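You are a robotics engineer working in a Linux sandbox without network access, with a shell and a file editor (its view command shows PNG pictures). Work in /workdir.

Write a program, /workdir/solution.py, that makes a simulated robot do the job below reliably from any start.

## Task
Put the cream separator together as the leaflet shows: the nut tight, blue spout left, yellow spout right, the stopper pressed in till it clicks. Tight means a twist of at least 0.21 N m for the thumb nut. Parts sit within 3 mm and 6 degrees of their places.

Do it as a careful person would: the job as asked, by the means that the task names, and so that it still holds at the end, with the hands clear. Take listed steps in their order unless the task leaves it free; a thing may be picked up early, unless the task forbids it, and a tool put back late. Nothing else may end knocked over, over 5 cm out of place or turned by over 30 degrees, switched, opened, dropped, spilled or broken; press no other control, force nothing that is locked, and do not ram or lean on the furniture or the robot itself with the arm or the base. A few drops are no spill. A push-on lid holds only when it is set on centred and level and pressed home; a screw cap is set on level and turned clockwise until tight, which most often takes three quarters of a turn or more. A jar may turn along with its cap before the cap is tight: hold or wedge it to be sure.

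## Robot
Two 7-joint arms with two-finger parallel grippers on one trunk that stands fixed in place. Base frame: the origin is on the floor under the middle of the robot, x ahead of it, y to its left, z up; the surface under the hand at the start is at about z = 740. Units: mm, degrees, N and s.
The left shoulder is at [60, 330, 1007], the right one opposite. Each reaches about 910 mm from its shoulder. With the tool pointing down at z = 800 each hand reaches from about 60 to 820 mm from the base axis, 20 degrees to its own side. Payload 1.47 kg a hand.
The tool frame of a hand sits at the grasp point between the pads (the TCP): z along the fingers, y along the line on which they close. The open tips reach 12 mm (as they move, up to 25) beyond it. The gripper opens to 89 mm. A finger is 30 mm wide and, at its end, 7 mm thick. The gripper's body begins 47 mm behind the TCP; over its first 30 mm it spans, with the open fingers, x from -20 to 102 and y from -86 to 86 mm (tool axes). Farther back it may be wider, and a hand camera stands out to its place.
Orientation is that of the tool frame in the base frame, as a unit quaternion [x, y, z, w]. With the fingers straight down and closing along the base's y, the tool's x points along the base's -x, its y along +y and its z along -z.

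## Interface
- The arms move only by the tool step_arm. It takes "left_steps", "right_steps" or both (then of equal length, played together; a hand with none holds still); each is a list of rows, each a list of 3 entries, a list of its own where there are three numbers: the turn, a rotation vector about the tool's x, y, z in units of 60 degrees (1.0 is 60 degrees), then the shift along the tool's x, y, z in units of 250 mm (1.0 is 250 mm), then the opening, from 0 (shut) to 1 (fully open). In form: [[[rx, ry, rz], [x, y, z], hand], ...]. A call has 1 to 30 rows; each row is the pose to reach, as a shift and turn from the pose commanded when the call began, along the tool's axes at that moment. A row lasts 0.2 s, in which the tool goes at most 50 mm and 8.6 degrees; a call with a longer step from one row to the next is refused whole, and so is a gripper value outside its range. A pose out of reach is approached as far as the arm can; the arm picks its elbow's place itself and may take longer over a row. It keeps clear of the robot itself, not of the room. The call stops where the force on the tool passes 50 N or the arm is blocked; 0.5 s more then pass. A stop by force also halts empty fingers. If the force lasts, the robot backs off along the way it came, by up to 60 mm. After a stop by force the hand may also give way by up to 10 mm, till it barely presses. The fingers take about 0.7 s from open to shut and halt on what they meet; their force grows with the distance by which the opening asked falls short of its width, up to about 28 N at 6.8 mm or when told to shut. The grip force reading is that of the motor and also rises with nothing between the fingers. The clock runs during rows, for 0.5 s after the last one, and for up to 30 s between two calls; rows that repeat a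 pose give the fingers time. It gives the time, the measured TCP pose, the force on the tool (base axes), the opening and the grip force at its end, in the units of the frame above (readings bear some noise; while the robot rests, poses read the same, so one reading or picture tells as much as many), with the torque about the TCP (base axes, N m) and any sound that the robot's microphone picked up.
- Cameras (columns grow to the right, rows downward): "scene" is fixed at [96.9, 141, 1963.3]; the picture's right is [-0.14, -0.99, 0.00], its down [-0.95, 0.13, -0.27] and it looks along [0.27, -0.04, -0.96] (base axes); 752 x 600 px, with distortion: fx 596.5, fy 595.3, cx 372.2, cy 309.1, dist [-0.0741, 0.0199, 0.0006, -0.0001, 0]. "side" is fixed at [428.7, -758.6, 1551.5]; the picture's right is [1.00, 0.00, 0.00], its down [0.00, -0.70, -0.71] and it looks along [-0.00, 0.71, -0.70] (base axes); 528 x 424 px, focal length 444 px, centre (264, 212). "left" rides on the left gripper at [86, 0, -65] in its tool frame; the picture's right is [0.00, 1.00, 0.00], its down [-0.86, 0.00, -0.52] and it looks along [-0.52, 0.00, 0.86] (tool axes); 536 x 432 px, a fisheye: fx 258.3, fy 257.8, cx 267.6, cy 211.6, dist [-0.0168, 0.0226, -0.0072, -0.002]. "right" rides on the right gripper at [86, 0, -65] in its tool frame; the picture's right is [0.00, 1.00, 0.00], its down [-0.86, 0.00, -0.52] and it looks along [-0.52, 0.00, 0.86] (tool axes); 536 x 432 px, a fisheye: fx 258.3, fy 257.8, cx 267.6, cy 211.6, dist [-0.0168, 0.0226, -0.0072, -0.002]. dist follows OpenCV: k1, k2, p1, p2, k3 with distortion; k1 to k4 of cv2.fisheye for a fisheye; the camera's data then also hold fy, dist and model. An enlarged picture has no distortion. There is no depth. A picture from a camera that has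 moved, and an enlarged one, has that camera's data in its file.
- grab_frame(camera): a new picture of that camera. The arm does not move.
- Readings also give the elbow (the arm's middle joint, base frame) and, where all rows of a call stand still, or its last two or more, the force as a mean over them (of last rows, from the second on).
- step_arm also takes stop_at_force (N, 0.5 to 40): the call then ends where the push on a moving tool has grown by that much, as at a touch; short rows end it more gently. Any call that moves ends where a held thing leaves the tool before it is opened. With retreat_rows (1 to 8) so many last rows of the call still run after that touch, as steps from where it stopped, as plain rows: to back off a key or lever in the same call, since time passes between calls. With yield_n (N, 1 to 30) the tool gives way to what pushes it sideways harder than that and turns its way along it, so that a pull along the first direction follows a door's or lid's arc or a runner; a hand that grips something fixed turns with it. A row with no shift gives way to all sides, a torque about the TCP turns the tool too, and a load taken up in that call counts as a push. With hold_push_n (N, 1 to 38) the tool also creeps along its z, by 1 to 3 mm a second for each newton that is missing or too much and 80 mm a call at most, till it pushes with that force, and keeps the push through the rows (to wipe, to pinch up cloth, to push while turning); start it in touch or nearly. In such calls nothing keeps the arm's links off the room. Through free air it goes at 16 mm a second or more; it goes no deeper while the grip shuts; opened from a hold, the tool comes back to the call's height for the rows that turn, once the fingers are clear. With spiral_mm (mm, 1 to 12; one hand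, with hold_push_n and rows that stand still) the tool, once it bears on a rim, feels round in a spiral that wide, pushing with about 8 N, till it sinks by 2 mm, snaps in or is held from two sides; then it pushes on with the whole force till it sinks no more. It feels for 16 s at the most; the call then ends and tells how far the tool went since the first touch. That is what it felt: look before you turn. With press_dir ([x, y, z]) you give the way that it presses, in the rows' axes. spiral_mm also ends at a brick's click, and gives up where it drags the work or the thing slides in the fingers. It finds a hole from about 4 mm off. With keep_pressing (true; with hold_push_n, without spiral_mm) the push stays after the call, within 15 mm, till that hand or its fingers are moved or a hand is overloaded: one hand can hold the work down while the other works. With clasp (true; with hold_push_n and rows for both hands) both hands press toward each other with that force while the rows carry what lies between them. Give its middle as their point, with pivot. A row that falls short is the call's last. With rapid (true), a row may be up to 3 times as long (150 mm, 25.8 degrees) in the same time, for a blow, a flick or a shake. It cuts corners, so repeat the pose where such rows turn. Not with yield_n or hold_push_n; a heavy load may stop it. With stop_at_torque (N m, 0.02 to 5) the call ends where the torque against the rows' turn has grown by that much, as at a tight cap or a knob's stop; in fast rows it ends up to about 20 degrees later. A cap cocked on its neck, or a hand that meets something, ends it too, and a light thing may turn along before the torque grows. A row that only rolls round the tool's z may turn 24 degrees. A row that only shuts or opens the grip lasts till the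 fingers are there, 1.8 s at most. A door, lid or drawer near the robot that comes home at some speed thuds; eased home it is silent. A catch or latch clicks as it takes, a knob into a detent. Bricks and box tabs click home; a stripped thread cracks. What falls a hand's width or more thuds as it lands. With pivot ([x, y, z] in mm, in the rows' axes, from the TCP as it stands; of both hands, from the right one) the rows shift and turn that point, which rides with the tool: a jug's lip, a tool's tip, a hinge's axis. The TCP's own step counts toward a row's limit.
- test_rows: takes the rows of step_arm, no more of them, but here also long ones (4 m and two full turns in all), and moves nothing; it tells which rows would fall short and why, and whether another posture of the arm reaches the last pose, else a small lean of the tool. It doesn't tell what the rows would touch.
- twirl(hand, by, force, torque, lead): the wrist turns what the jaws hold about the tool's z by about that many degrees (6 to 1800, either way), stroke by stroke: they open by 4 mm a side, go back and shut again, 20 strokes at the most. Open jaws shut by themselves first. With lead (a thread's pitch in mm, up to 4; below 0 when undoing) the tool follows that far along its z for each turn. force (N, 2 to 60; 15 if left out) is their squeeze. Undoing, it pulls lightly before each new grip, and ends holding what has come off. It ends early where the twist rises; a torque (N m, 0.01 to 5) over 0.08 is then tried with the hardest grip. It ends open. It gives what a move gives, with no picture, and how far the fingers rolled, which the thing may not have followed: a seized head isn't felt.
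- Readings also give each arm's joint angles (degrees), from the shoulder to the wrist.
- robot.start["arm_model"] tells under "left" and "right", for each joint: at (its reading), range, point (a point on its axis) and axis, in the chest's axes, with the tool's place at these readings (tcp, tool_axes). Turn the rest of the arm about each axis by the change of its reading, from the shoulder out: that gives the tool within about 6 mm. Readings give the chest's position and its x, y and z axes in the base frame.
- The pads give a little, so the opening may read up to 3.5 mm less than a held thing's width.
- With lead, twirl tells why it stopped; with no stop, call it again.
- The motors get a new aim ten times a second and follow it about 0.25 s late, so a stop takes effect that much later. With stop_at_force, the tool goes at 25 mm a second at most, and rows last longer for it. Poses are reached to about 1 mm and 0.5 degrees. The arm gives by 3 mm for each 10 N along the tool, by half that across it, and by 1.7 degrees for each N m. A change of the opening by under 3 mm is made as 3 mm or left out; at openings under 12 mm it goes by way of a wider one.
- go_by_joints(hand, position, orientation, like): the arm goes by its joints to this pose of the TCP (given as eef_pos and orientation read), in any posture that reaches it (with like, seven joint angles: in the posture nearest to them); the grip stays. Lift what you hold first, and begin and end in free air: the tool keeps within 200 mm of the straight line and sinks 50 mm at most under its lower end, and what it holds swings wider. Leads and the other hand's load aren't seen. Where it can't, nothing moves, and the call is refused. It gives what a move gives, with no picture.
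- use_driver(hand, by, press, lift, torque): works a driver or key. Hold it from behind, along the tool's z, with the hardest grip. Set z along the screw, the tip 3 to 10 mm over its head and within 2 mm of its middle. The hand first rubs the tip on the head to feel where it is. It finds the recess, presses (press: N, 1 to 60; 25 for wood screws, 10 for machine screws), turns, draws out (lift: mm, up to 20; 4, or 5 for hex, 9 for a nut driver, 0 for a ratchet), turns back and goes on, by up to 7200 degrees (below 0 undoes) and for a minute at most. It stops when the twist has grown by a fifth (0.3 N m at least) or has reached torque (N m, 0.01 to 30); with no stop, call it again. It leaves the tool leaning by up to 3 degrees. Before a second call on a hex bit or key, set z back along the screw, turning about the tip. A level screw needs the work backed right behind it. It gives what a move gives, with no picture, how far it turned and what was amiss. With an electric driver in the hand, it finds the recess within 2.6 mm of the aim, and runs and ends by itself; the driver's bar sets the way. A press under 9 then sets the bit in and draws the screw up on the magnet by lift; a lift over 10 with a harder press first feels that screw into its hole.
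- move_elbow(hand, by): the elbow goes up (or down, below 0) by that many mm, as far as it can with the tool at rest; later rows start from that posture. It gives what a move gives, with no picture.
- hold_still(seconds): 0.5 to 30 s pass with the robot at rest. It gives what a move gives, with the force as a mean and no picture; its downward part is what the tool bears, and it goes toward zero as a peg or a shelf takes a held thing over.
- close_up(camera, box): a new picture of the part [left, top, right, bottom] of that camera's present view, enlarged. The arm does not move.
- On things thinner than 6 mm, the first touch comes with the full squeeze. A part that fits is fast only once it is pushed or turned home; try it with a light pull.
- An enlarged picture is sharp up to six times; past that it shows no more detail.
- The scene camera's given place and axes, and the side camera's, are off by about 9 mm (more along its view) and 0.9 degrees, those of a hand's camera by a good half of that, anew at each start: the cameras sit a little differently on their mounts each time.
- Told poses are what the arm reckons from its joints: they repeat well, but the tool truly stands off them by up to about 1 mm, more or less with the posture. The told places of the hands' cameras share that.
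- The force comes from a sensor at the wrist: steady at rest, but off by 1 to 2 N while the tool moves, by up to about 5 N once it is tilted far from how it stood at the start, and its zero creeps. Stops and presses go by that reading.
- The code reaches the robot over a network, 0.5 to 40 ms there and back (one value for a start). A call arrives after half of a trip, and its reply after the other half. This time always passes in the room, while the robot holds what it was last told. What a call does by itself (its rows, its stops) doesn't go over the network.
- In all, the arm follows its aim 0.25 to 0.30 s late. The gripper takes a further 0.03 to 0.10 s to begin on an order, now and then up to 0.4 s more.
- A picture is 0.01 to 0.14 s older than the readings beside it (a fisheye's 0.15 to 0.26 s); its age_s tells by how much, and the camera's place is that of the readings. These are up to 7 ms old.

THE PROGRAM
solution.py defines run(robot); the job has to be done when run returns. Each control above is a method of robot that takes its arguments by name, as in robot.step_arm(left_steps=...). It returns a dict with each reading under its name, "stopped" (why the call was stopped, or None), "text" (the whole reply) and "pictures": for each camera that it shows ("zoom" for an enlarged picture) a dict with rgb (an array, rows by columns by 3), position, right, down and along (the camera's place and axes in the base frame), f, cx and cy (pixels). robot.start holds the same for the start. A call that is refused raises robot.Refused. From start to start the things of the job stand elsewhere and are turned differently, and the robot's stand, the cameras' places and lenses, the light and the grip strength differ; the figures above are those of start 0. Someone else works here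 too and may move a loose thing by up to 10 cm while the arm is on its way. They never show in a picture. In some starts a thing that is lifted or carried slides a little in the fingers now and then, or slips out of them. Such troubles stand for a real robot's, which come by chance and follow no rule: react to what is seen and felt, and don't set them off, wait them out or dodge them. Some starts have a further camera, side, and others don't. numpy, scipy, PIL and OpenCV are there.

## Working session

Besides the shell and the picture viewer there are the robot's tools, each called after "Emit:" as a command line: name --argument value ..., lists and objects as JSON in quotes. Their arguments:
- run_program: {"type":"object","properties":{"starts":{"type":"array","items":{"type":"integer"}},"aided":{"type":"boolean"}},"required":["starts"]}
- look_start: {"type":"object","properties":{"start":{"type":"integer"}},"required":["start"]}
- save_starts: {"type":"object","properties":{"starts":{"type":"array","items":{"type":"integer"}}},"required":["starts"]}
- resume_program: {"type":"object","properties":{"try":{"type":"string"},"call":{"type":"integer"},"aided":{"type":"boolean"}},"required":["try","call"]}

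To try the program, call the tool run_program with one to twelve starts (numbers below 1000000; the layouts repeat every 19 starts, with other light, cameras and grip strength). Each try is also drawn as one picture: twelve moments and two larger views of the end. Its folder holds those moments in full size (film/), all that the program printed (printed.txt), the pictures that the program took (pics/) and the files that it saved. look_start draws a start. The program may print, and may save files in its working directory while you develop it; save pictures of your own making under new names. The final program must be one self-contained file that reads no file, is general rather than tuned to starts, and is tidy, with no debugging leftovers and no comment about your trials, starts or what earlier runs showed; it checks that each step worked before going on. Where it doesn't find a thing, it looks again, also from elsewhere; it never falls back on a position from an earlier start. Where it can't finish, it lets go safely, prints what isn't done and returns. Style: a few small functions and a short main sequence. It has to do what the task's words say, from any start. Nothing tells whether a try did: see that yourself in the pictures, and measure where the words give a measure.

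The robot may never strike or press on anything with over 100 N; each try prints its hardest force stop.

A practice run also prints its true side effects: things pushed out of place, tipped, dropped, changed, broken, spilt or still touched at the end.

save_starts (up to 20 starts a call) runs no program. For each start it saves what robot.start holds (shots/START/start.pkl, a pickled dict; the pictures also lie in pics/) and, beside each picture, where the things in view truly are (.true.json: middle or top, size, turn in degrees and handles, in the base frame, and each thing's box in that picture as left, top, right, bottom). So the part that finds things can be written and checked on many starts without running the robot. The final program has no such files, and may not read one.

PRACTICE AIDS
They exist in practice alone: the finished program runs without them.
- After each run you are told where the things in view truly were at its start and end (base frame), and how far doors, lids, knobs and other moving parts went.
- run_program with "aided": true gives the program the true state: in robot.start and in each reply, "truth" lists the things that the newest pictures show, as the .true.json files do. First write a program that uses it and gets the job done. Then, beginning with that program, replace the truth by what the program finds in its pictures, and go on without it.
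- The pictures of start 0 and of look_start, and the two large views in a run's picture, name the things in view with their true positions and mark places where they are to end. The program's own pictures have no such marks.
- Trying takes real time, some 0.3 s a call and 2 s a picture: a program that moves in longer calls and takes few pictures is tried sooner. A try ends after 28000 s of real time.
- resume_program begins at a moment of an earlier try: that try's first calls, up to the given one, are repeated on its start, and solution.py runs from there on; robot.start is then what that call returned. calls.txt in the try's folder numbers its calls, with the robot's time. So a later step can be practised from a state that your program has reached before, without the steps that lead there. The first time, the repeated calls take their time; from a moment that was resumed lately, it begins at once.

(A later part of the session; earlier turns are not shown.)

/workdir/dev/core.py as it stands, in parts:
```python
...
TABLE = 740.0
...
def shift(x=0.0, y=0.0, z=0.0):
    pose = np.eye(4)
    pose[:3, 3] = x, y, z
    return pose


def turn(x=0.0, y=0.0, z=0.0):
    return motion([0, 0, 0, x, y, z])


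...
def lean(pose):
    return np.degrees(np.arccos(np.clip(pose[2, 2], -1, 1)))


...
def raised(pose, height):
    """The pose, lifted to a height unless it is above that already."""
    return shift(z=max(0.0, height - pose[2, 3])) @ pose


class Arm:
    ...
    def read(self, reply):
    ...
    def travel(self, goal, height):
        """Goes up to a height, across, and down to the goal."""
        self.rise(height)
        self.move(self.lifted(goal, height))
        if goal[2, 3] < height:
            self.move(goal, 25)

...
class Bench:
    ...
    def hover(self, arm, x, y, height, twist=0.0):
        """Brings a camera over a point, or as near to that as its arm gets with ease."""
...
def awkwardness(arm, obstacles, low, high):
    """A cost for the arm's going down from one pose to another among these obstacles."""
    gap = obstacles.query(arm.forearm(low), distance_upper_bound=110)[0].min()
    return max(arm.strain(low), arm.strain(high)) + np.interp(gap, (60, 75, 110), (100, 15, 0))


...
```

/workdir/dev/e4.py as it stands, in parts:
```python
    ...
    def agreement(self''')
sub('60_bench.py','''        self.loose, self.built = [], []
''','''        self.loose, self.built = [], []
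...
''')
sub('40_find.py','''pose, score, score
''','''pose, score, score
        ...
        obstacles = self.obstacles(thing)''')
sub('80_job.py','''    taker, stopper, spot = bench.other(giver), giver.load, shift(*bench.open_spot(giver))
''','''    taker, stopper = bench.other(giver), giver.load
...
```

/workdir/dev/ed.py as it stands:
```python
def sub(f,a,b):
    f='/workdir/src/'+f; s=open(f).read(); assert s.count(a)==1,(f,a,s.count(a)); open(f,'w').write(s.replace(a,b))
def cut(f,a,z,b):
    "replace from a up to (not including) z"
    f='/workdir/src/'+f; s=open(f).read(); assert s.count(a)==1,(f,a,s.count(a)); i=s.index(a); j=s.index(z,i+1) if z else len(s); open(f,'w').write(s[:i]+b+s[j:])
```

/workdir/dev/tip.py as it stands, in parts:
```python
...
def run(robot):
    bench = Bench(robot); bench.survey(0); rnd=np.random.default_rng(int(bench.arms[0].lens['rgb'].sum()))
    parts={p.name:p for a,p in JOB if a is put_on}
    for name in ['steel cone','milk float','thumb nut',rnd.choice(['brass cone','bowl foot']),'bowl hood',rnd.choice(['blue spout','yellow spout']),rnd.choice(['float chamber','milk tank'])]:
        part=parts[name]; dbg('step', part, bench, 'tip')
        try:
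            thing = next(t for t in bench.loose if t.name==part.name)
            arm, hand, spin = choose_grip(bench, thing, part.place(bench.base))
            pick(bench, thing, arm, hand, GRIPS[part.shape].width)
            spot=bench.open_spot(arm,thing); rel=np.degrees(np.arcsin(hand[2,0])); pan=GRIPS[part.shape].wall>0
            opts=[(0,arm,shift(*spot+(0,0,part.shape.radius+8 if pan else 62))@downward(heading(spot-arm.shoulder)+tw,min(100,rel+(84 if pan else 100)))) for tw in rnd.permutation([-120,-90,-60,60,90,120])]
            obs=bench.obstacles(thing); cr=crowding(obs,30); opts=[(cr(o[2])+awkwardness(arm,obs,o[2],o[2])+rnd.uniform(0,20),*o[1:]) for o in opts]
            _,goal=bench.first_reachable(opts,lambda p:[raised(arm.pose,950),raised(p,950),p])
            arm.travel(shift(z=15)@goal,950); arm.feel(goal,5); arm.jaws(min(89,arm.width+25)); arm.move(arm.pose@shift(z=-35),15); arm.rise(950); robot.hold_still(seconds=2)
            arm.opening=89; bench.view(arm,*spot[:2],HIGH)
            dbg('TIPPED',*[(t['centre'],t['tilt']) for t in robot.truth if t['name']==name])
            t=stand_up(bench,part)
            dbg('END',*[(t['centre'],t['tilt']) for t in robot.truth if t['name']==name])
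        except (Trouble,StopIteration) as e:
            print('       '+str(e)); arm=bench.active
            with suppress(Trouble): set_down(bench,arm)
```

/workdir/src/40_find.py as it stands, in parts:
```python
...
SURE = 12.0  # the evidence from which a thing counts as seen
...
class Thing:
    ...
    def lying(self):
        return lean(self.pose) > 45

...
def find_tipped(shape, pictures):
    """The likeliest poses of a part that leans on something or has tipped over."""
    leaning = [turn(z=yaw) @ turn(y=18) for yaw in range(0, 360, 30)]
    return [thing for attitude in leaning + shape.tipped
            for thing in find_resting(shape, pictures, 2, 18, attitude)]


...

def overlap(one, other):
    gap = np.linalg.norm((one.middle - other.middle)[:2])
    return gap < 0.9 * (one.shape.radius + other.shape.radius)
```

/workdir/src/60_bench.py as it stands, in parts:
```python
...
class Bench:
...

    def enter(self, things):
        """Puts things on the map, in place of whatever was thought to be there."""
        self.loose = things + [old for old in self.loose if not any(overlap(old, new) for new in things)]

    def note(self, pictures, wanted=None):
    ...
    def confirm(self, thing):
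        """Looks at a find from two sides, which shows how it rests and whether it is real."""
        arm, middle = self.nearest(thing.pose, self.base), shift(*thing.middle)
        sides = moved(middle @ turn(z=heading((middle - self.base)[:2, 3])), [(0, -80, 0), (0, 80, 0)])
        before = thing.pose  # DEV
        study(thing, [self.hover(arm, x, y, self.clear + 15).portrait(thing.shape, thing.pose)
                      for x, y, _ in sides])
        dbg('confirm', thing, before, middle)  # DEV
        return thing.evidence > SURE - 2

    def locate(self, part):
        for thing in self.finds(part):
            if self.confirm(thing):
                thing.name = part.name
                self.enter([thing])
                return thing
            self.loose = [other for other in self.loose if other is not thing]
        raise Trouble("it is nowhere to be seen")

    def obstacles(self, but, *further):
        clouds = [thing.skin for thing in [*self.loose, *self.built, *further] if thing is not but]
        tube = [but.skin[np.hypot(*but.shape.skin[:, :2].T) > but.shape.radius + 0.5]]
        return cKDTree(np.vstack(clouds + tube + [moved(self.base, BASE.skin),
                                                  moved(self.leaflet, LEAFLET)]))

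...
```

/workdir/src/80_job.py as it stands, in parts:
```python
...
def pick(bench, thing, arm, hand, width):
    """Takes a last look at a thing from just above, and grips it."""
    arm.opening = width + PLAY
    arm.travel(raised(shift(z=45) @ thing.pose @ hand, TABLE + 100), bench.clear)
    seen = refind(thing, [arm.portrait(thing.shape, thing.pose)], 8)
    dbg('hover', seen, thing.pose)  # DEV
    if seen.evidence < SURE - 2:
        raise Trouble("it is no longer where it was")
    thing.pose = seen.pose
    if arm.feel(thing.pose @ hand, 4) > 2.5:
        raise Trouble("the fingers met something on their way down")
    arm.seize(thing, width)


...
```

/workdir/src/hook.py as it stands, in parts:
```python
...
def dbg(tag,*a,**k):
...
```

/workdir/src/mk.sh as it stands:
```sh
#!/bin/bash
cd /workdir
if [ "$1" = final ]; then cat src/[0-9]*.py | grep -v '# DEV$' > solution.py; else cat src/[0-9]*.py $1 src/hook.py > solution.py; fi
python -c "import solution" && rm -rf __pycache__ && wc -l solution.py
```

```bash
cd /workdir/dev; python - <<'E'
from ed import *
sub('40_find.py','leaning = [turn(z=yaw) @ turn(y=18) for yaw in range(0, 360, 30)]','leaning = [turn(z=yaw) @ turn(y=tilt) for tilt in (16, 38) for yaw in range(0, 360, 30)]')
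sub('40_find.py','''def overlap(one, other):''','''def overlap(one, other, share=0.9):''')
sub('40_find.py','gap < 0.9 * (','gap < share * (')
sub('40_find.py','lean(self.pose) > 45','lean(self.pose) > 55')
sub('60_bench.py','''        self.loose = things + [old for old in self.loose if not any(overlap(old, new) for new in things)]''','''        self.loose = things + [old for old in self.loose
                               if not any(overlap(old, new, share) for new in things)]''')
sub('60_bench.py','def enter(self, things)','def enter(self, things, share=0.9)')
sub('60_bench.py','self.enter([thing])','self.enter([thing], 0.55)')
sub('60_bench.py','return thing.evidence > SURE - 2','return thing.evidence > SURE - 2 and thing.score > 0.33')
sub('80_job.py','''    arm.travel(raised(shift(z=45) @ thing.pose @ hand, TABLE + 100), bench.clear)''','''    above = shift(z=45) @ thing.pose if thing.lying else thing.pose @ shift(z=45)
    arm.travel(raised(above @ hand, TABLE + 100), bench.clear)''')
s=open('tip.py').read().replace("else 62","else 85").replace("min(100,rel+(84 if pan else 100))","min(90,rel+(84 if pan else 100))").replace(",rnd.choice(['blue spout','yellow spout']),rnd.choice(['float chamber','milk tank'])]","]").replace("rnd.choice(['brass cone','bowl foot'])","'bowl foot'")
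s=s.replace("opts=[(cr(o[2])+awkwardness(arm,obs,o[2],o[2])+","opts=[(cr(o[2])+min(50,awkwardness(arm,obs,o[2],o[2]))+").replace("[-120,-90,-60,60,90,120]","[-90,-60,-30,30,60,90]").replace("for tw in rnd","for spot in [spot+(dx,dy,0) for dx in (0,60,120) for dy in(-60,0,60,120)] if bench.obstacles(thing).query(spot)[0]>45 for tw in rnd").replace("arm.travel(shift(z=15)@goal","spot=goal[:3,3]; arm.travel(shift(z=15)@goal")
open('tip.py','w').write(s)
E
cd ..; src/mk.sh dev/tip.py
```

```text
1422 solution.py
```

Emit:
run_program --starts '[53,42,50]' --aided true

```text
start 53: the program ran to its end; ended at 394 s after 216 calls; force stops 0; side effects: none; picture: runs/022_start53/film.png
truly, at the start (base frame, mm): bowl foot middle [280.0, 7.0, 755.0], turned -129.0 degrees; rubber ring middle [325.0, -158.0, 744.0], turned -58.0 degrees; steel cone middle [385.0, 34.0, 749.0], turned 66.0 degrees; steel cone middle [378.0, 368.0, 749.0], turned 9.0 degrees; steel cone middle [289.0, 193.0, 749.0], turned 55.0 degrees; brass cone middle [634.0, -75.0, 749.0], turned -85.0 degrees; bowl hood middle [371.0, 182.0, 768.0], turned 96.0 degrees; blue spout middle [306.0, -317.0, 765.0], turned -93.0 degrees; yellow spout middle [574.0, -226.0, 764.0], turned -169.0 degrees; float chamber middle [397.0, -556.0, 761.0], turned -73.0 degrees; milk float middle [496.0, 329.0, 751.0], turned -39.0 degrees; milk tank middle [666.0, -500.0, 777.0], turned -91.0 degrees; thumb nut middle [439.0, 197.0, 747.0], turned 110.0 degrees; tank stopper middle [584.0, 31.0, 750.0], turned 43.0 degrees; tap block middle [570.0, 160.0, 751.0], turned -90.0 degrees
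truly, at the end (base frame, mm): bowl foot middle [278.0, 9.0, 755.0], turned -146.0 degrees; rubber ring middle [325.0, -158.0, 744.0], turned -58.0 degrees; steel cone middle [385.0, 34.0, 749.0], turned 66.0 degrees; steel cone middle [378.0, 368.0, 749.0], turned 9.0 degrees; steel cone middle [420.0, -486.0, 749.0], turned -37.0 degrees; brass cone middle [634.0, -75.0, 749.0], turned -85.0 degrees; bowl hood middle [381.0, 197.0, 767.0], turned 119.0 degrees; blue spout middle [306.0, -317.0, 765.0], turned -93.0 degrees; yellow spout middle [574.0, -226.0, 764.0], turned -169.0 degrees; float chamber middle [396.0, -557.0, 761.0], turned -73.0 degrees; milk float middle [496.0, 329.0, 751.0], turned -39.0 degrees; milk tank middle [666.0, -500.0, 777.0], turned -91.0 degrees; thumb nut middle [439.0, 201.0, 747.0], turned 104.0 degrees; tank stopper middle [584.0, 31.0, 750.0], turned 43.0 degrees; tap block middle [570.0, 160.0, 751.0], turned -90.0 degrees
stopped in row 5 (right hand): the arm | stopped in row 5 (left hand): the arm  | it slipped out of the fingers | stopped in row 5 (right hand): the arm | it is nowhere to be seen | base [430 -100] elbow 400 869 real 663

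start 42: the program ran to its end; ended at 649 s after 357 calls; force stops 0; side effects: none; picture: runs/022_start42/film.png
truly, at the start (base frame, mm): bowl foot middle [324.0, 217.0, 755.0], turned 19.0 degrees; rubber ring middle [409.0, 416.0, 744.0], turned 74.0 degrees; steel cone middle [570.0, 343.0, 749.0], turned 54.0 degrees; steel cone middle [545.0, 221.0, 749.0], turned -97.0 degrees; steel cone middle [451.0, 149.0, 749.0], turned 95.0 degrees; brass cone middle [320.0, -150.0, 749.0], turned 8.0 degrees; bowl hood middle [432.0, 64.0, 768.0], turned -153.0 degrees; blue spout middle [368.0, -297.0, 765.0], turned -93.0 degrees; yellow spout middle [526.0, -236.0, 764.0], turned 107.0 degrees; float chamber middle [443.0, -553.0, 761.0], turned -4.0 degrees; milk float middle [659.0, -3.0, 751.0], turned -158.0 degrees; milk tank middle [758.0, -425.0, 777.0], turned 15.0 degrees; thumb nut middle [540.0, 57.0, 747.0], turned 53.0 degrees; tank stopper middle [668.0, 101.0, 750.0], turned 70.0 degrees; tap block middle [620.0, 210.0, 751.0], turned -90.0 degrees
truly, at the end (base frame, mm): bowl foot middle [369.0, 205.0, 755.0], turned -61.0 degrees; rubber ring middle [409.0, 416.0, 744.0], turned 74.0 degrees; steel cone middle [527.0, 402.0, 749.0], turned 148.0 degrees; steel cone middle [545.0, 221.0, 749.0], turned -97.0 degrees; steel cone middle [451.0, 149.0, 749.0], turned 95.0 degrees; brass cone middle [320.0, -150.0, 749.0], turned 8.0 degrees; bowl hood middle [520.0, 348.0, 767.0], turned 142.0 degrees; blue spout middle [368.0, -297.0, 765.0], turned -93.0 degrees; yellow spout middle [526.0, -236.0, 764.0], turned 107.0 degrees; float chamber middle [443.0, -553.0, 761.0], turned -4.0 degrees; milk float middle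 [454.0, 366.0, 751.0], turned 134.0 degrees; milk tank middle [758.0, -425.0, 777.0], turned 15.0 degrees; thumb nut middle [484.0, 307.0, 747.0], turned 169.0 degrees; tank stopper middle [668.0, 101.0, 750.0], turned 70.0 degrees; tap block middle [620.0, 210.0, 751.0], turned -90.0 degrees
the right arm fell short of a pose | it is nowhere to be seen | base [480 -49] elbow 619 902 real 902

start 50: the program ran to its end; ended at 762 s after 399 calls; force stops 0; side effects: none; picture: runs/022_start50/film.png
truly, at the start (base frame, mm): bowl foot middle [287.0, 63.0, 755.0], turned -28.0 degrees; rubber ring middle [365.0, 403.0, 744.0], turned 91.0 degrees; steel cone middle [376.0, 271.0, 749.0], turned -148.0 degrees; steel cone middle [311.0, -33.0, 749.0], turned 160.0 degrees; steel cone middle [538.0, 305.0, 749.0], turned 168.0 degrees; brass cone middle [530.0, 86.0, 749.0], turned 103.0 degrees; bowl hood middle [269.0, 428.0, 768.0], turned -42.0 degrees; blue spout middle [303.0, -250.0, 765.0], turned -85.0 degrees; yellow spout middle [483.0, -294.0, 764.0], turned 173.0 degrees; float chamber middle [337.0, -453.0, 761.0], turned -159.0 degrees; milk float middle [299.0, 193.0, 751.0], turned 8.0 degrees; milk tank middle [691.0, -374.0, 777.0], turned 137.0 degrees; thumb nut middle [458.0, 121.0, 747.0], turned 37.0 degrees; tank stopper middle [652.0, 205.0, 750.0], turned -122.0 degrees; tap block middle [570.0, 210.0, 751.0], turned -90.0 degrees
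truly, at the end (base frame, mm): bowl foot middle [431.0, 203.0, 755.0], turned 45.0 degrees; rubber ring middle [365.0, 403.0, 744.0], turned 91.0 degrees; steel cone middle [376.0, 271.0, 749.0], turned -148.0 degrees; steel cone middle [246.0, -91.0, 749.0], turned 153.0 degrees; steel cone middle [538.0, 305.0, 749.0], turned 168.0 degrees; brass cone middle [530.0, 86.0, 749.0], turned 103.0 degrees; bowl hood middle [386.0, 215.0, 770.0], turned -75.0 degrees; blue spout middle [303.0, -250.0, 765.0], turned -85.0 degrees; yellow spout middle [483.0, -294.0, 764.0], turned 173.0 degrees; float chamber middle [337.0, -453.0, 761.0], turned -159.0 degrees; milk float middle [507.0, 369.0, 751.0], turned -24.0 degrees; milk tank middle [691.0, -374.0, 777.0], turned 137.0 degrees; thumb nut middle [457.0, 89.0, 747.0], turned 25.0 degrees; tank stopper middle [652.0, 205.0, 750.0], turned -122.0 degrees; tap block middle [570.0, 210.0, 751.0], turned -90.0 degrees
the fingers shut to 0.0 mm and not to  | it slipped out of the fingers | no hand can get there | base [430 -50] elbow 621 971 real 1191
```

```bash
cd /workdir; cat > dev/h.sh <<'E'
grep -hv 'fingers \[\|^survey\| plan\| hover.*lean0/0' /workdir/runs/$1*/dbg.txt | sed 's/-0\.0\b/0/g; s/\.0\b//g; s/ t [0-9]* cpu.*//' | cut -c1-150 | uniq -w 12 | head -130
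E
sh dev/h.sh 022
```

```text
== tip steel cone call 83
 TIPPED 
 confirm p21 ev28 d[0.2 0 0 0 0 0]
 END 
== tip milk float call 117
 hover p22 ev21 d[0 -0.5 0 0 0 0]
  call 134 short: time_s: 205.9 left_eef_pos: [399.4, 329.5, 1070.6] left_orientation: [1, 0.002, -0.001, 0] left_ft_force: [-0.1, 0.1, 0.1] left_wris
  call 135 short: time_s: 206.6 left_eef_pos: [399.4, 329.5, 1070.6] left_orientation: [1, 0.002, -0.001, 0] left_ft_force: [-0.1, 0.1, 0.1] left_wris
  call 136 short: time_s: 207.4 left_eef_pos: [399.4, 329.5, 1070.6] left_orientation: [1, 0.002, -0.001, 0] left_ft_force: [-0.1, 0.1, 0] left_wrist_
  call 137 short: time_s: 208.1 left_eef_pos: [399.4, 329.5, 1070.6] left_orientation: [1, 0.002, -0.001, 0] left_ft_force: [-0.1, 0.2, 0.1] left_wris
  call 138 short: time_s: 208.9 left_eef_pos: [399.4, 329.5, 1070.6] left_orientation: [1, 0.002, -0.001, 0] left_ft_force: [0, 0.2, 0.1] left_wrist_t
  call 139 short: time_s: 209.6 left_eef_pos: [399.4, 329.5, 1070.6] left_orientation: [1, 0.002, -0.001, 0] left_ft_force: [0, 0.1, 0.1] left_wrist_t
!!        the right arm fell short of a pose (call 139, pic 22)
== tip thumb nut call 141
 hover p23 ev19 d[0.7 -0.2 0 0 0 0]
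 TIPPED 
 confirm p27 ev17 d[-0.1 -0.2 0 0 0 0]
 END 
== tip bowl foot call 176
 hover p28 ev44 d[-0.3 -0.8 0 0 0 0]
 TIPPED 
 confirm p33 ev6 d[-2.8 5.6 4.2 -132.7 68.2 56.3]
 confirm p44 ev34 d[-1.6 -0.4 -0.7 1.1 4.7 -1.3]
 turn left [348.5 252.5 779.2] 23 150 [369.9 202.2 765.1] 101 120
 hover p45 ev39 d[0.9 0.2 0 0 0 0]
 confirm p48 ev41 d[0.5 0 0 0 0 0]
 END 
== tip bowl hood call 287
 hover p49 ev41 d[-0.3 -0.8 0 0 0 0]
 TIPPED ([520, 348, 767], 125)
!!        it is nowhere to be seen (call 356, pic 61)
== tip steel cone call 84
!!        the fingers shut to 0 mm and not to 21 mm (call 92, pic 17)
== tip milk float call 94
  call 105: thud stopped in row 5 (right hand): the held thing left the tool; the commanded pose is now the measured one
!!        it slipped out of the fingers (call 105, pic 18)
== tip thumb nut call 107
  lies [458, 121, 747] t0
 TIPPED ([457, 93, 747], 0)
 confirm p23 ev15 d[0 0.1 0 0 0 0] err[0.2 -0.2 0.5] lean0/0
 END ([457, 93, 747], 0)
== tip bowl foot call 140
 TIPPED ([461, 165, 758], 138)
 confirm p28 ev7 d[1.3 2.1 6.3 -12.1 -5.5 0] err[-78.4 103.1 3.3] lean13/138
 confirm p40 ev31 d[-0.3 1.2 -0.9 4.2 -2.4 -3.1] err[0.3 0.1 0.3] lean138/138
 turn left [461.4 164.2 778.9] -51 150 [430.3 200.9 765.1] 95 120
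 hover p41 ev39 d[0.2 0.2 0 0 0 -0.2] err[0.6 0.3 0.3] lean138/138
 confirm p44 ev45 d[0.2 0.1 0 0 0 0] err[0.3 -0.2 0] lean0/0
 END ([431, 203, 755], 0)
== tip bowl hood call 252
 TIPPED 
 confirm p59 ev40 d[0 0.2 0 0 0 2.2]
  test: right hand would fall short: row 4, 5, 6, 7, 9 (row 4: the arm would meet the other arm; short by 30 mm and 7 degrees; another posture of the 
 turn right [485.7 170.1 792.7] -99 150 [366.8 210 765.1] -81 120
 hover p60 ev31 d[0.6 0.4 0 0 0 1.5]
 confirm p73 ev33 d[0.8 0.6 1.4 -1.1 -3.2 0.2] err[0.1 0.2 0.4] lean87/87
!!        no hand can get there (call 398, pic 73)
== tip steel cone call 84
  call 96: None stopped in row 5 (right hand): the arm was blocked (hand on something outside); the commanded pose is now the 
!!        stopped in row 5 (right hand): the arm was blocked (hand on something outside); the commanded pose is now the measured one (call 96, pic 17)
  call 98 short: time_s: 153.4 left_eef_pos: [400.6, 329.6, 1069.8] left_orientation: [1, -0.001, -0.003, -0.003] left_ft_force: [-0.1, -0.2, -0.1] le
  call 99 short: time_s: 154.9 left_eef_pos: [400.6, 329.6, 1069.8] left_orientation: [1, -0.001, -0.003, -0.003] left_ft_force: [0.1, -0.3, 0.1] left
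  call 100 short: time_s: 155.7 left_eef_pos: [400.6, 329.7, 1069.8] left_orientation: [1, -0.001, -0.003, -0.003] left_ft_force: [-0.1, -0.2, 0.1] le
  call 101 short: time_s: 156.4 left_eef_pos: [400.6, 329.6, 1069.8] left_orientation: [1, -0.001, -0.003, -0.003] left_ft_force: [0, -0.2, 0.1] left_
  call 102 short: time_s: 157.1 left_eef_pos: [400.6, 329.6, 1069.8] left_orientation: [1, -0.001, -0.003, -0.003] left_ft_force: [0, -0.2, 0.1] left_
  call 103 short: time_s: 157.8 left_eef_pos: [400.6, 329.6, 1069.8] left_orientation: [1, -0.001, -0.003, -0.003] left_ft_force: [0, -0.2, 0.1] left_
== tip milk float call 103
  call 116: None stopped in row 5 (left hand): the arm was blocked (hand on something outside); the commanded pose is now the m
!!        stopped in row 5 (left hand): the arm was blocked (hand on something outside); the commanded pose is now the measured one (call 116, pic 18)
== tip thumb nut call 122
  call 131: None stopped in row 4 (left hand): the held thing left the tool; the commanded pose is now the measured one
!!        it slipped out of the fingers (call 131, pic 19)
== tip bowl foot call 133
  call 136: thud None
  lies [280, 7, 755] t0
  call 145: None stopped in row 5 (right hand): the arm was blocked (hand on something outside); the commanded pose is now the 
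!!        stopped in row 5 (right hand): the arm was blocked (hand on something outside); the commanded pose is now the measured one (call 145, pic 20
  call 147: thud None
  call 148: None stopped in row 1 (right hand): the held thing left the tool; the commanded pose is now the measured one
== tip bowl hood call 148
 TIPPED ([381, 197, 767], 125)
!!        it is nowhere to be seen (call 215, pic 33)
```

```bash
cd /workdir && cat src/mk.sh && wc -l src/*.py
```

```text
#!/bin/bash
cd /workdir
if [ "$1" = final ]; then cat src/[0-9]*.py | grep -v '# DEV$' > solution.py; else cat src/[0-9]*.py $1 src/hook.py > solution.py; fi
python -c "import solution" && rm -rf __pycache__ && wc -l solution.py
   82 src/10_geom.py
  138 src/20_shapes.py
  206 src/30_vision.py
  178 src/40_find.py
  172 src/50_arm.py
  157 src/60_bench.py
  123 src/70_plan.py
  292 src/80_job.py
   51 src/hook.py
 1399 total
```

```bash
cd /workdir && cat src/10_geom.py src/20_shapes.py src/30_vision.py
```

```text
"""Puts the cream separator together with two arms and their hand cameras.

Lengths are in mm, angles in degrees and poses are 4 x 4 matrices. A part's own
frame lies in the middle of its underside, with z along its axis.
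"""
from contextlib import suppress
from dataclasses import dataclass
from itertools import combinations, product

import cv2
import numpy as np
from scipy.optimize import least_squares
from scipy.spatial import cKDTree
from scipy.spatial.transform import Rotation

TABLE = 740.0
HIGH = 1070.0  # a hand at this height clears everything on the table


class Trouble(Exception):
    """A step did not go as planned."""


# ---------------------------------------------------------------- geometry

def shift(x=0.0, y=0.0, z=0.0):
    pose = np.eye(4)
    pose[:3, 3] = x, y, z
    return pose


def turn(x=0.0, y=0.0, z=0.0):
    return motion([0, 0, 0, x, y, z])


def motion(values):
    """The poses for rows of (shift, rotation vector)."""
    values = np.array(values, float)
    poses = np.tile(np.eye(4), values.shape[:-1] + (1, 1))
    poses[..., :3, :3] = Rotation.from_rotvec(values[..., 3:], degrees=True).as_matrix()
    poses[..., :3, 3] = values[..., :3]
    return poses


def between(start, end):
    """The (shift, rotation vector) from one pose to another, in the axes of the first."""
    step = np.linalg.inv(start) @ end
    return np.r_[step[:3, 3], Rotation.from_matrix(step[:3, :3]).as_rotvec(degrees=True)]


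def moved(pose, points):
    return np.asarray(points, float) @ pose[:3, :3].T + pose[:3, 3]


def downward(yaw, tilt=0.0):
    """Fingers down, the camera on the side `yaw`; a positive tilt raises the camera."""
    return turn(z=yaw) @ turn(y=-tilt) @ turn(x=180)


def slant(pose):
    """The shortest turn that takes fingers pointing down to those of this pose."""
    across = np.cross(pose[:3, 2], (0, 0, 1))
    return across * (180 - lean(pose)) / (np.linalg.norm(across) + 1e-9)


def heading(vector):
    return np.degrees(np.arctan2(vector[1], vector[0]))


def wrap(angle):
    return (angle + 180) % 360 - 180


def lean(pose):
    return np.degrees(np.arccos(np.clip(pose[2, 2], -1, 1)))


def apart(a, b):
    """The level distance between two poses."""
    return np.linalg.norm(a[:2, 3] - b[:2, 3])


# ------------------------------------------------------------------ shapes

def circle(radius, height, count):
    """Points on a level circle, and its direction at each."""
    angle = np.arange(count) * 2 * np.pi / count
    x, y = np.cos(angle), np.sin(angle)
    return np.c_[radius * x, radius * y, np.full(count, height), -y, x, np.zeros(count)]


def line(start, end, spacing):
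    """Points on a straight line, and its direction at each."""
    way = np.subtract(end, start)
    length = np.linalg.norm(way)
    along = np.arange(spacing / 2, length, spacing)[:, None] / length
    return np.c_[start + along * way, np.ones_like(along) * way / length]


def box(low, high, spacing=5.0):
    """Points on the faces of a box."""
    ticks = [np.linspace(a, b, 1 + int(np.ceil((b - a) / spacing))) for a, b in zip(low, high)]
    points = np.array(list(product(*ticks)))
    return points[((points == low) | (points == high)).any(axis=1)]


class Shape:
    """A turned solid, given by the (radius, height) corners of its section.

    `outlines` are further edges, as level rectangles (x0, x1, y0, y1, z), `extras` are
    points on further solid pieces, `colours` are (colour, points on it, points beside it),
    and `rests` are the tilts at which it can lie when it has tipped over.
    """

    def __init__(self, section, outlines=(), extras=(), colours=(), rests=()):
        self.section, self.colours = np.array(section, float), colours
        self.radius, self.height = self.section.max(axis=0)
        self.spacing = 0.8 + self.radius / 20
        self.sides = list(zip(self.section, np.roll(self.section, -1, axis=0)))
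        self.lines = [line((*a, z), (*b, z), self.spacing) for x0, x1, y0, y1, z in outlines
                      for a in ((x0, y0), (x1, y1)) for b in ((x0, y1), (x1, y0))]
        self.solid = np.zeros((int(5 * self.height) + 10, int(5 * self.radius) + 10), np.uint8)
        cv2.fillPoly(self.solid, [np.round(5 * self.section).astype(np.int32)], 1)
        rings = [circle(r, h, 2 + int(2 * r))[:, :3] for a, b in self.sides
                 for r, h in np.linspace(a, b, 2 + int(np.linalg.norm(b - a) / 4))[1:]]
        self.skin = np.vstack([*rings, *extras])
        self.length = 2 * np.pi * self.section[:, 0].sum() + self.spacing * sum(map(len, self.lines))
        self.tipped = [turn(z=yaw) @ turn(y=tilt) @ shift(z=-self.height / 2) for tilt in rests
                       for yaw in range(0, 360, 30 if tilt < 180 else 360)]

    def on_table(self, poses):
        """The poses, each raised as far as the shape would reach into the table."""
        cosine, (radius, height) = poses[:, 2, 2:3], self.section.T
        lowest = (height * cosine - radius * np.sqrt(np.abs(1 - cosine ** 2))).min(axis=1)
        poses[:, 2, 3] = np.maximum(poses[:, 2, 3], TABLE - lowest)
        return poses

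    def resting(self, pose):
        """The pose, moved up or down until the shape rests on the table."""
        return self.on_table(np.array([shift(z=TABLE - pose[2, 3]) @ pose]))[0]

    def edges(self, eye):
        """The points, with directions, on the edges that are seen from `eye`."""
        found = [circle(r, h, int(2 * np.pi * (r + 6) / self.spacing))
                 for r, h in self.section if r > 0]
        for (r0, h0), (r1, h1) in self.sides:
            across = (r0 * (h1 - h0) + (r1 - r0) * (eye[2] - h0))
            if abs(h1 - h0) > 3 and abs(across) < abs(h1 - h0) * np.hypot(*eye[:2]) and r0 + r1:
                graze = np.arccos(across / ((h1 - h0) * np.hypot(*eye[:2])))
                for angle in np.arctan2(eye[1], eye[0]) + np.array([graze, -graze]):
                    out = np.array([np.cos(angle), np.sin(angle)])
                    found.append(line((*r0 * out, h0), (*r1 * out, h1), self.spacing))
        found = np.vstack(found + self.lines)
        rays = eye - found[:, :3]
        rays /= np.linalg.norm(rays, axis=1, keepdims=True)
        probes = found[:, None, :3] + rays[:, None] * np.arange(1, 2 * self.radius + self.height, 0.7)[:, None]
        cells = 5 * np.dstack([np.hypot(probes[..., 0], probes[..., 1]), probes[..., 2]])
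        core = cv2.erode(self.solid, np.ones((3, 3)))
        hidden = cv2.remap(core, cells.astype(np.float32), None, cv2.INTER_NEAREST).any(axis=1)
        return found[~hidden]


def finger_length(width):
    """How far the finger tips reach beyond the TCP at this opening."""
    return np.sqrt(55.0 ** 2 - (width / 2 - 8.9) ** 2) - 30.0


def finger_outline(width):
    """The edges of both finger tips that the hand's camera sees, in the tool's frame."""
    y, z = width / 2 + 0.4, finger_length(width) - 1
    corners = np.array([(15, y + 7, z - 14), (15, y + 7, z), (15, y, z), (-15, y, z), (-15, y, z - 25)])
    return np.vstack([line(*corners[k:k + 2] * (1, side, 1), 0.7) for k in range(4) for side in (1, -1)])


def lipped(height, floor):
    """The section of a pan whose lip takes the next pan."""
    lip = [(49.7, -7), (54.1, -7), (54.1, 0), (52.7, 0), (51, -3), (51, -6), (47.7, -6)]
    return [(49.7, 1.5), *[(r, height + h) for r, h in lip], *floor]


def stripes(aside, heights):
    return np.array(list(product([0], (-aside, aside), heights)))


def spout(height):
    gutter = [(47.7, 3), (35.5, 3), (35.5, 18), (33.6, 18), (33.6, 0)]
    return Shape(lipped(height, gutter), extras=[box((55, -8, 7), (119, 8, 33))], rests=[84])


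FOOT = Shape([(6.6, 0), (29, 0), (29, 10), (24.3, 10), (24.3, 17.5), (10.5, 26.1), (10.5, 30),
              (6.6, 30)], rests=[134, 180])
RING = Shape([(25, 0), (29, 0), (29, 8), (25, 8)],
             colours=[("red", circle(27, 8, 40)[:, :3], circle(15, 4, 20)[:, :3])])
CONE = Shape([(0, 0), (23.5, 1), (10.5, 10.3), (10.5, 17.5), (6.6, 17.5), (6.7, 10)],
             rests=[129, 180])
HOOD = Shape([(0, 0), (29, 0), (29, 33), (13, 51), (13, 56), (6.6, 56), (6.7, 49.5), (0, 20)],
             rests=[90, 180])
NUT = Shape([(5.2, 1.4), (14.8, 1), (14.8, 14), (14, 15), (5.3, 15)], rests=[90, 180])
BLUE, YELLOW = spout(51), spout(48)
CHAMBER = Shape(lipped(42, [(47.7, 12), (24, 12), (24, 16), (21.4, 16), (21.4, 12), (0, 0)]),
                rests=[83])
FLOAT = Shape([(0, 0), (19.9, 2), (19.7, 11.8), (7, 13), (6.8, 21.8), (0, 21.8)],
              rests=[92, 143, 180])
TANK = Shape([(6, 0), (49.7, 1.5), (49.7, 11), (69.5, 26), (72, 75), (67.8, 75), (66.6, 27),
              (48.4, 12), (11, 12), (11, 24), (8, 24), (6.4, 21)], rests=[87])
STOPPER = Shape([(0, 0), (3.5, 0), (4.7, 2.5), (4.7, 11.3), (8.6, 11.3), (8.6, 14.5), (2.8, 15),
                 (2.8, 60.8), (8.7, 60.8), (10.8, 63), (10.8, 80.6), (8.2, 82.7), (0, 82.7)],
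                colours=[("brass", stripes(1.5, range(2, 56, 2)), stripes(8, range(20, 52, 2))),
                         ("black", stripes(6, range(64, 81, 2)), stripes(17, range(64, 81, 2)))],
                rests=[88])
BLOCK = Shape([(0, 22), (6.2, 22)], [(-30, 30, -30, 30, 22)], [box((-30, -30, 0), (30, 30, 22), 3)])
BASE = Shape([(0, 12), (55.8, 44), (56, 56), (52.8, 56), (51, 54), (51, 50), (12, 50), (12, 53),
              (6, 54), (6, 122), (5, 124.5), (5, 140), (3.9, 141.1), (0, 141.1)],
             [(-66, 138, -84, 84, 12), (-60, -46.5, 46.5, 80.5, 12),
              (-60, -46.5, -80.5, -46.5, 12)],
             [box((-66, -84, 0), (138, 84, 12), 4), box((0, -30, 12), (132, 30, 42)),
              box((98, -68, 40), (122, 15, 60)), box((98, -68, 60), (122, -44, 96))])
LEAFLET = np.array([(0.42 * z, y, z) for y in range(-210, 211, 6) for z in range(0, 270, 6)])


# ------------------------------------------------------------------ vision

def camera_pose(data):
    pose = shift(*data["position"])
    pose[:3, :3] = np.transpose([data["right"], data["down"], data["along"]])
    return pose


def blur(image, sigma):
    return cv2.GaussianBlur(image, (0, 0), sigma)


def edge_field(rgb):
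    """For each pixel, how much of an edge it is, times the cosine and sine of twice its angle."""
    image = blur(np.sqrt(rgb.astype(np.float32) + 20), 0.8)
    slope = cv2.Scharr(image, -1, 0, 1) - 1j * cv2.Scharr(image, -1, 1, 0)
    doubled = (slope ** 2).sum(axis=2) / 1024
    strength = np.sqrt(np.abs(doubled)) + 1e-6
    doubled /= strength * (blur(strength, 3) + 0.06)
    field = np.dstack([doubled.real, doubled.imag]).astype(np.float32)
    return field - blur(field, 7)


def sample(image, pixels):
    return cv2.remap(image, pixels.astype(np.float32), None, cv2.INTER_LINEAR)


def blueness(rgb):
    red, green, blue = cv2.split(blur(rgb.astype(np.float32), 0.8) + 8)
    return np.log(blue / np.minimum(red, green))


def ramp(values, low, high):
    return np.clip((values - low) / (high - low), 0, 1).astype(np.float32)


class Picture:
    """An enlarged picture from a hand camera."""

    def __init__(self, data, arm):
        self.rgb, self.arm = data["rgb"], arm
        self.lens = np.array([[data["f"], 0, data["cx"] - 0.5], [0, data["f"], data["cy"] - 0.5],
                              [0, 0, 1]])
        self.camera = arm.pose @ arm.mount
        self.window = np.linalg.inv(self.camera) @ camera_pose(data)
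        self.blueness = blueness(self.rgb)
        field = edge_field(self.rgb)
        self.fields = blur(field, 2.5), blur(field, 1.2), field

    @property
    def pose(self):
        return self.camera @ self.arm.mount_error @ self.window

    def pixels(self, points, poses=np.eye(4)):
        """Where the points of a thing show, for one or many poses of it."""
        matrix = (self.lens @ (np.linalg.inv(self.pose) @ poses)[..., :3, :]).astype(np.float32)
        rays = matrix.reshape(-1, 4) @ np.c_[points, np.ones(len(points))].astype(np.float32).T
        depth = np.maximum(rays[2::3], 1e-3)
        return cv2.merge([rays[0::3] / depth, rays[1::3] / depth])

    def points(self, pixels, height=TABLE):
        """Where pixels lie on a level plane."""
        pose = self.pose
        rays = np.c_[pixels, np.ones(len(pixels))] @ (pose[:3, :3] @ np.linalg.inv(self.lens)).T
        return pose[:3, 3] + rays * (height - pose[2, 3]) / rays[:, 2:]

    def shows(self, points):
        pixels = self.pixels(points)[0]
        return ((pixels > 2) & (pixels < np.array(self.rgb.shape[1::-1]) - 3)).all(axis=1)

    def plan(self, corner, size, step, height=TABLE):
        """A level plane as seen from straight above; columns run along x and rows along y."""
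        plane = np.array([[step, 0, corner[0]], [0, step, corner[1]], [0, 0, height], [0, 0, 1]])
        matrix = self.lens @ np.linalg.inv(self.pose)[:3] @ plane
        return cv2.warpPerspective(self.rgb, matrix, (size, size), borderMode=cv2.BORDER_REPLICATE,
                                   flags=cv2.INTER_LINEAR | cv2.WARP_INVERSE_MAP)

    def extent(self, size):
        """The corner, size and step of a plan that covers this picture."""
        middle = self.points([self.lens[:2, 2]])[0]
        half = 1.2 * np.linalg.norm(middle - self.pose[:3, 3]) * self.lens[0, 2] / self.lens[0, 0]
        return middle[:2] - half, size, 2 * half / size

    def tint(self):
        """How much bluer (above 0) or yellower than the table each pixel is."""
        return self.blueness - self.arm.wood

    def paint(self, colour):
        """How clearly, from 0 to 1, each pixel has this colour."""
        red, green, _ = cv2.split(self.rgb.astype(np.float32))
        if colour == "black":
            return ramp(np.maximum(red, green), 80, 45)
        if colour == "red":
            return ramp(red / (green + 8), 1.5, 2.0)
        if colour == "brass":
            return ramp(self.tint(), -0.1, -0.45)
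        return ramp(self.tint(), 0.12, 0.22) * ramp(green, 70, 100)

    def keep_changes(self, earlier):
        """Wipes out the edges of whatever looks the same in an earlier picture from this place."""
        v, u = np.indices(self.rgb.shape[:2])
        pixels = earlier.pixels(self.points(np.c_[u.ravel(), v.ravel()])).reshape(*u.shape, 2)
        change = np.log((blur(self.rgb, 1.5) + 20.0) / (sample(blur(earlier.rgb, 1.5), pixels) + 20.0))
        new = ramp(np.abs(change - np.median(change, axis=(0, 1))).max(axis=2), 0.08, 0.2)
        new = cv2.dilate(cv2.erode(new, np.ones((5, 5))), np.ones((17, 17)))
        self.fields = [field * new[..., None] for field in self.fields]

    def agreement(self, edges, poses, level):
        """How well each edge point, at each pose, lies along an edge of this picture."""
        pixels = self.pixels(edges[:, :3], poses)
        x, y = cv2.split(self.pixels(edges[:, :3] + edges[:, 3:], poses) - pixels)
        cosine, sine = cv2.split(sample(self.fields[level], pixels))
        return (cosine * (x * x - y * y) + 2 * sine * x * y) / (x * x + y * y + 1e-6)


def grain(picture):
    """Marks on the table top: their places, pixels and descriptions."""
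    corner, size, step = picture.extent(700)
    plan = cv2.cvtColor(picture.plan(corner, size, step), cv2.COLOR_RGB2GRAY)
    sift = cv2.SIFT_create(2500, contrastThreshold=0.008, enable_precise_upscale=True)
    marks, descriptions = sift.detectAndCompute(plan, None)
    places = np.array([(*corner + step * np.array(mark.pt), TABLE) for mark in marks])
    inside = picture.shows(places)
    return places[inside], picture.pixels(places[inside])[0], descriptions[inside]


def calibrate(arm, pictures):
    """Finds how the camera sits on its mount, from its own fingers and these views of the table."""
    fingers, outline, pairs = arm.snap(arm.pose[:3, 3], 75), finger_outline(arm.width), []
    for (one, a), (other, b) in combinations([(p, grain(p)) for p in pictures], 2):
        same = [(m.queryIdx, m.trainIdx) for m, rival in cv2.BFMatcher().knnMatch(a[2], b[2], k=2)
                if m.distance < 0.75 * rival.distance
                and np.linalg.norm(a[0][m.queryIdx] - b[0][m.trainIdx]) < 35]
        if len(same) > 12:
            first, second = np.transpose(same)
            pairs.append((one, a[1][first], other, b[1][second]))

    def misfit(error):
        arm.mount_error = motion(error)
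        return np.concatenate([(p.points(a) - q.points(b))[:, :2].ravel() for p, a, q, b in pairs]
                              + [error / (20, 20, 20, 2, 2, 2)])

    error = np.zeros(6)
    for tolerance in (5.0, 1.5, 0.5):
        error = least_squares(misfit, error, loss="cauchy", f_scale=tolerance).x
    for within in (5, 2):
        seen, _ = search(lambda poses, level: fingers.agreement(outline, poses, level).mean(axis=1),
                         arm.pose, (within, within, within, 0, 0, 0))
        dbg('fingers', between(arm.pose, seen)[:3], round(_, 2), arm.width)  # DEV
        error[:3] += (arm.pose - seen)[:3, 3] @ fingers.camera[:3, :3]
        error[3:] = least_squares(lambda angles: misfit(np.r_[error[:3], angles]), error[3:],
                                  loss="cauchy").x
    arm.mount_error = motion(error)
    arm.wood = np.median(np.hstack([sample(p.blueness, a[None]) for p, a, _, _ in pairs]))


def search(score, pose, spread, pivot=None, tries=1500, settle=np.asarray):
    """The pose with the best score within `spread` (shifts and turns, in the pivot's frame)."""
    pivot = shift(*pose[:3, 3]) if pivot is None else pivot
    random = np.random.default_rng(0)
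    guesses = random.uniform(-1, 1, (tries, 6)) * random.uniform(0.3, 1, (tries, 1)) ** 0.3
    guesses[0] = 0
    stride = 1.5 * tries ** (-1 / np.count_nonzero(spread))
    for level, keep in zip((0, 0, 1, 1, 1, 2, 2, 2, 2, 2), (40, 30, 20, 20, 15, 12, 10, 8, 8, 1)):
        poses = settle(pivot @ motion(guesses * spread) @ np.linalg.inv(pivot) @ pose)
        scores = score(poses, level)
        best = guesses[np.argsort(-scores)[:keep]]
        a, b, c = best[random.integers(keep, size=(3, tries // 5))]
        bred = a + random.uniform(0, 0.8, (len(a), 1)) * (b - c) * (random.random((len(a), 1)) < 0.5)
        bred += random.normal(0, stride, a.shape) * random.random((len(a), 1))
        guesses, stride = np.clip(np.vstack([best, bred]), -1, 1), 0.7 * stride
    return poses[scores.argmax()], scores.max()


def fit(shape, pictures, pose, spread, pivot=None, tries=1500):
    """The pose at which a shape's edges lie best on those of the pictures, and how well."""
    views = []
    for picture in pictures:
        edges = shape.edges(moved(np.linalg.inv(pose), picture.pose[:3, 3]))
        inside = picture.shows(moved(pose, edges[:, :3]))
        if inside.mean() > 0.6:
            views.append((picture, edges[inside], [picture.paint(c) for c, _, _ in shape.colours]))
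    if not views:
        return pose, 0.0

    def score(poses, level):
        total = 0
        for picture, edges, paints in views:
            total += picture.agreement(edges, poses, level).mean(axis=1)
            facing = poses @ turn(z=heading(moved(np.linalg.inv(pose), picture.pose[:3, 3])))
            for paint, (_, on, beside) in zip(paints, shape.colours):
                total += 0.5 * (sample(paint, picture.pixels(on, facing)).mean(axis=1)
                                - sample(paint, picture.pixels(beside, facing)).mean(axis=1) - 0.3)
        return total / len(views)

    return search(score, pose, spread, pivot, tries, shape.on_table)


def refit(shape, pictures, pose, usual, utmost, pivot=None):
    """Like fit, but goes beyond the usual spread only where that is clearly better."""
    near = fit(shape, pictures, pose, usual, pivot, 2000)
    far = fit(shape, pictures, pose, utmost, pivot, 8000)
    far = fit(shape, pictures, far[0], np.multiply(utmost, 0.3), pivot, 3000)
    return far if far[1] > 1.12 * near[1] else near
```

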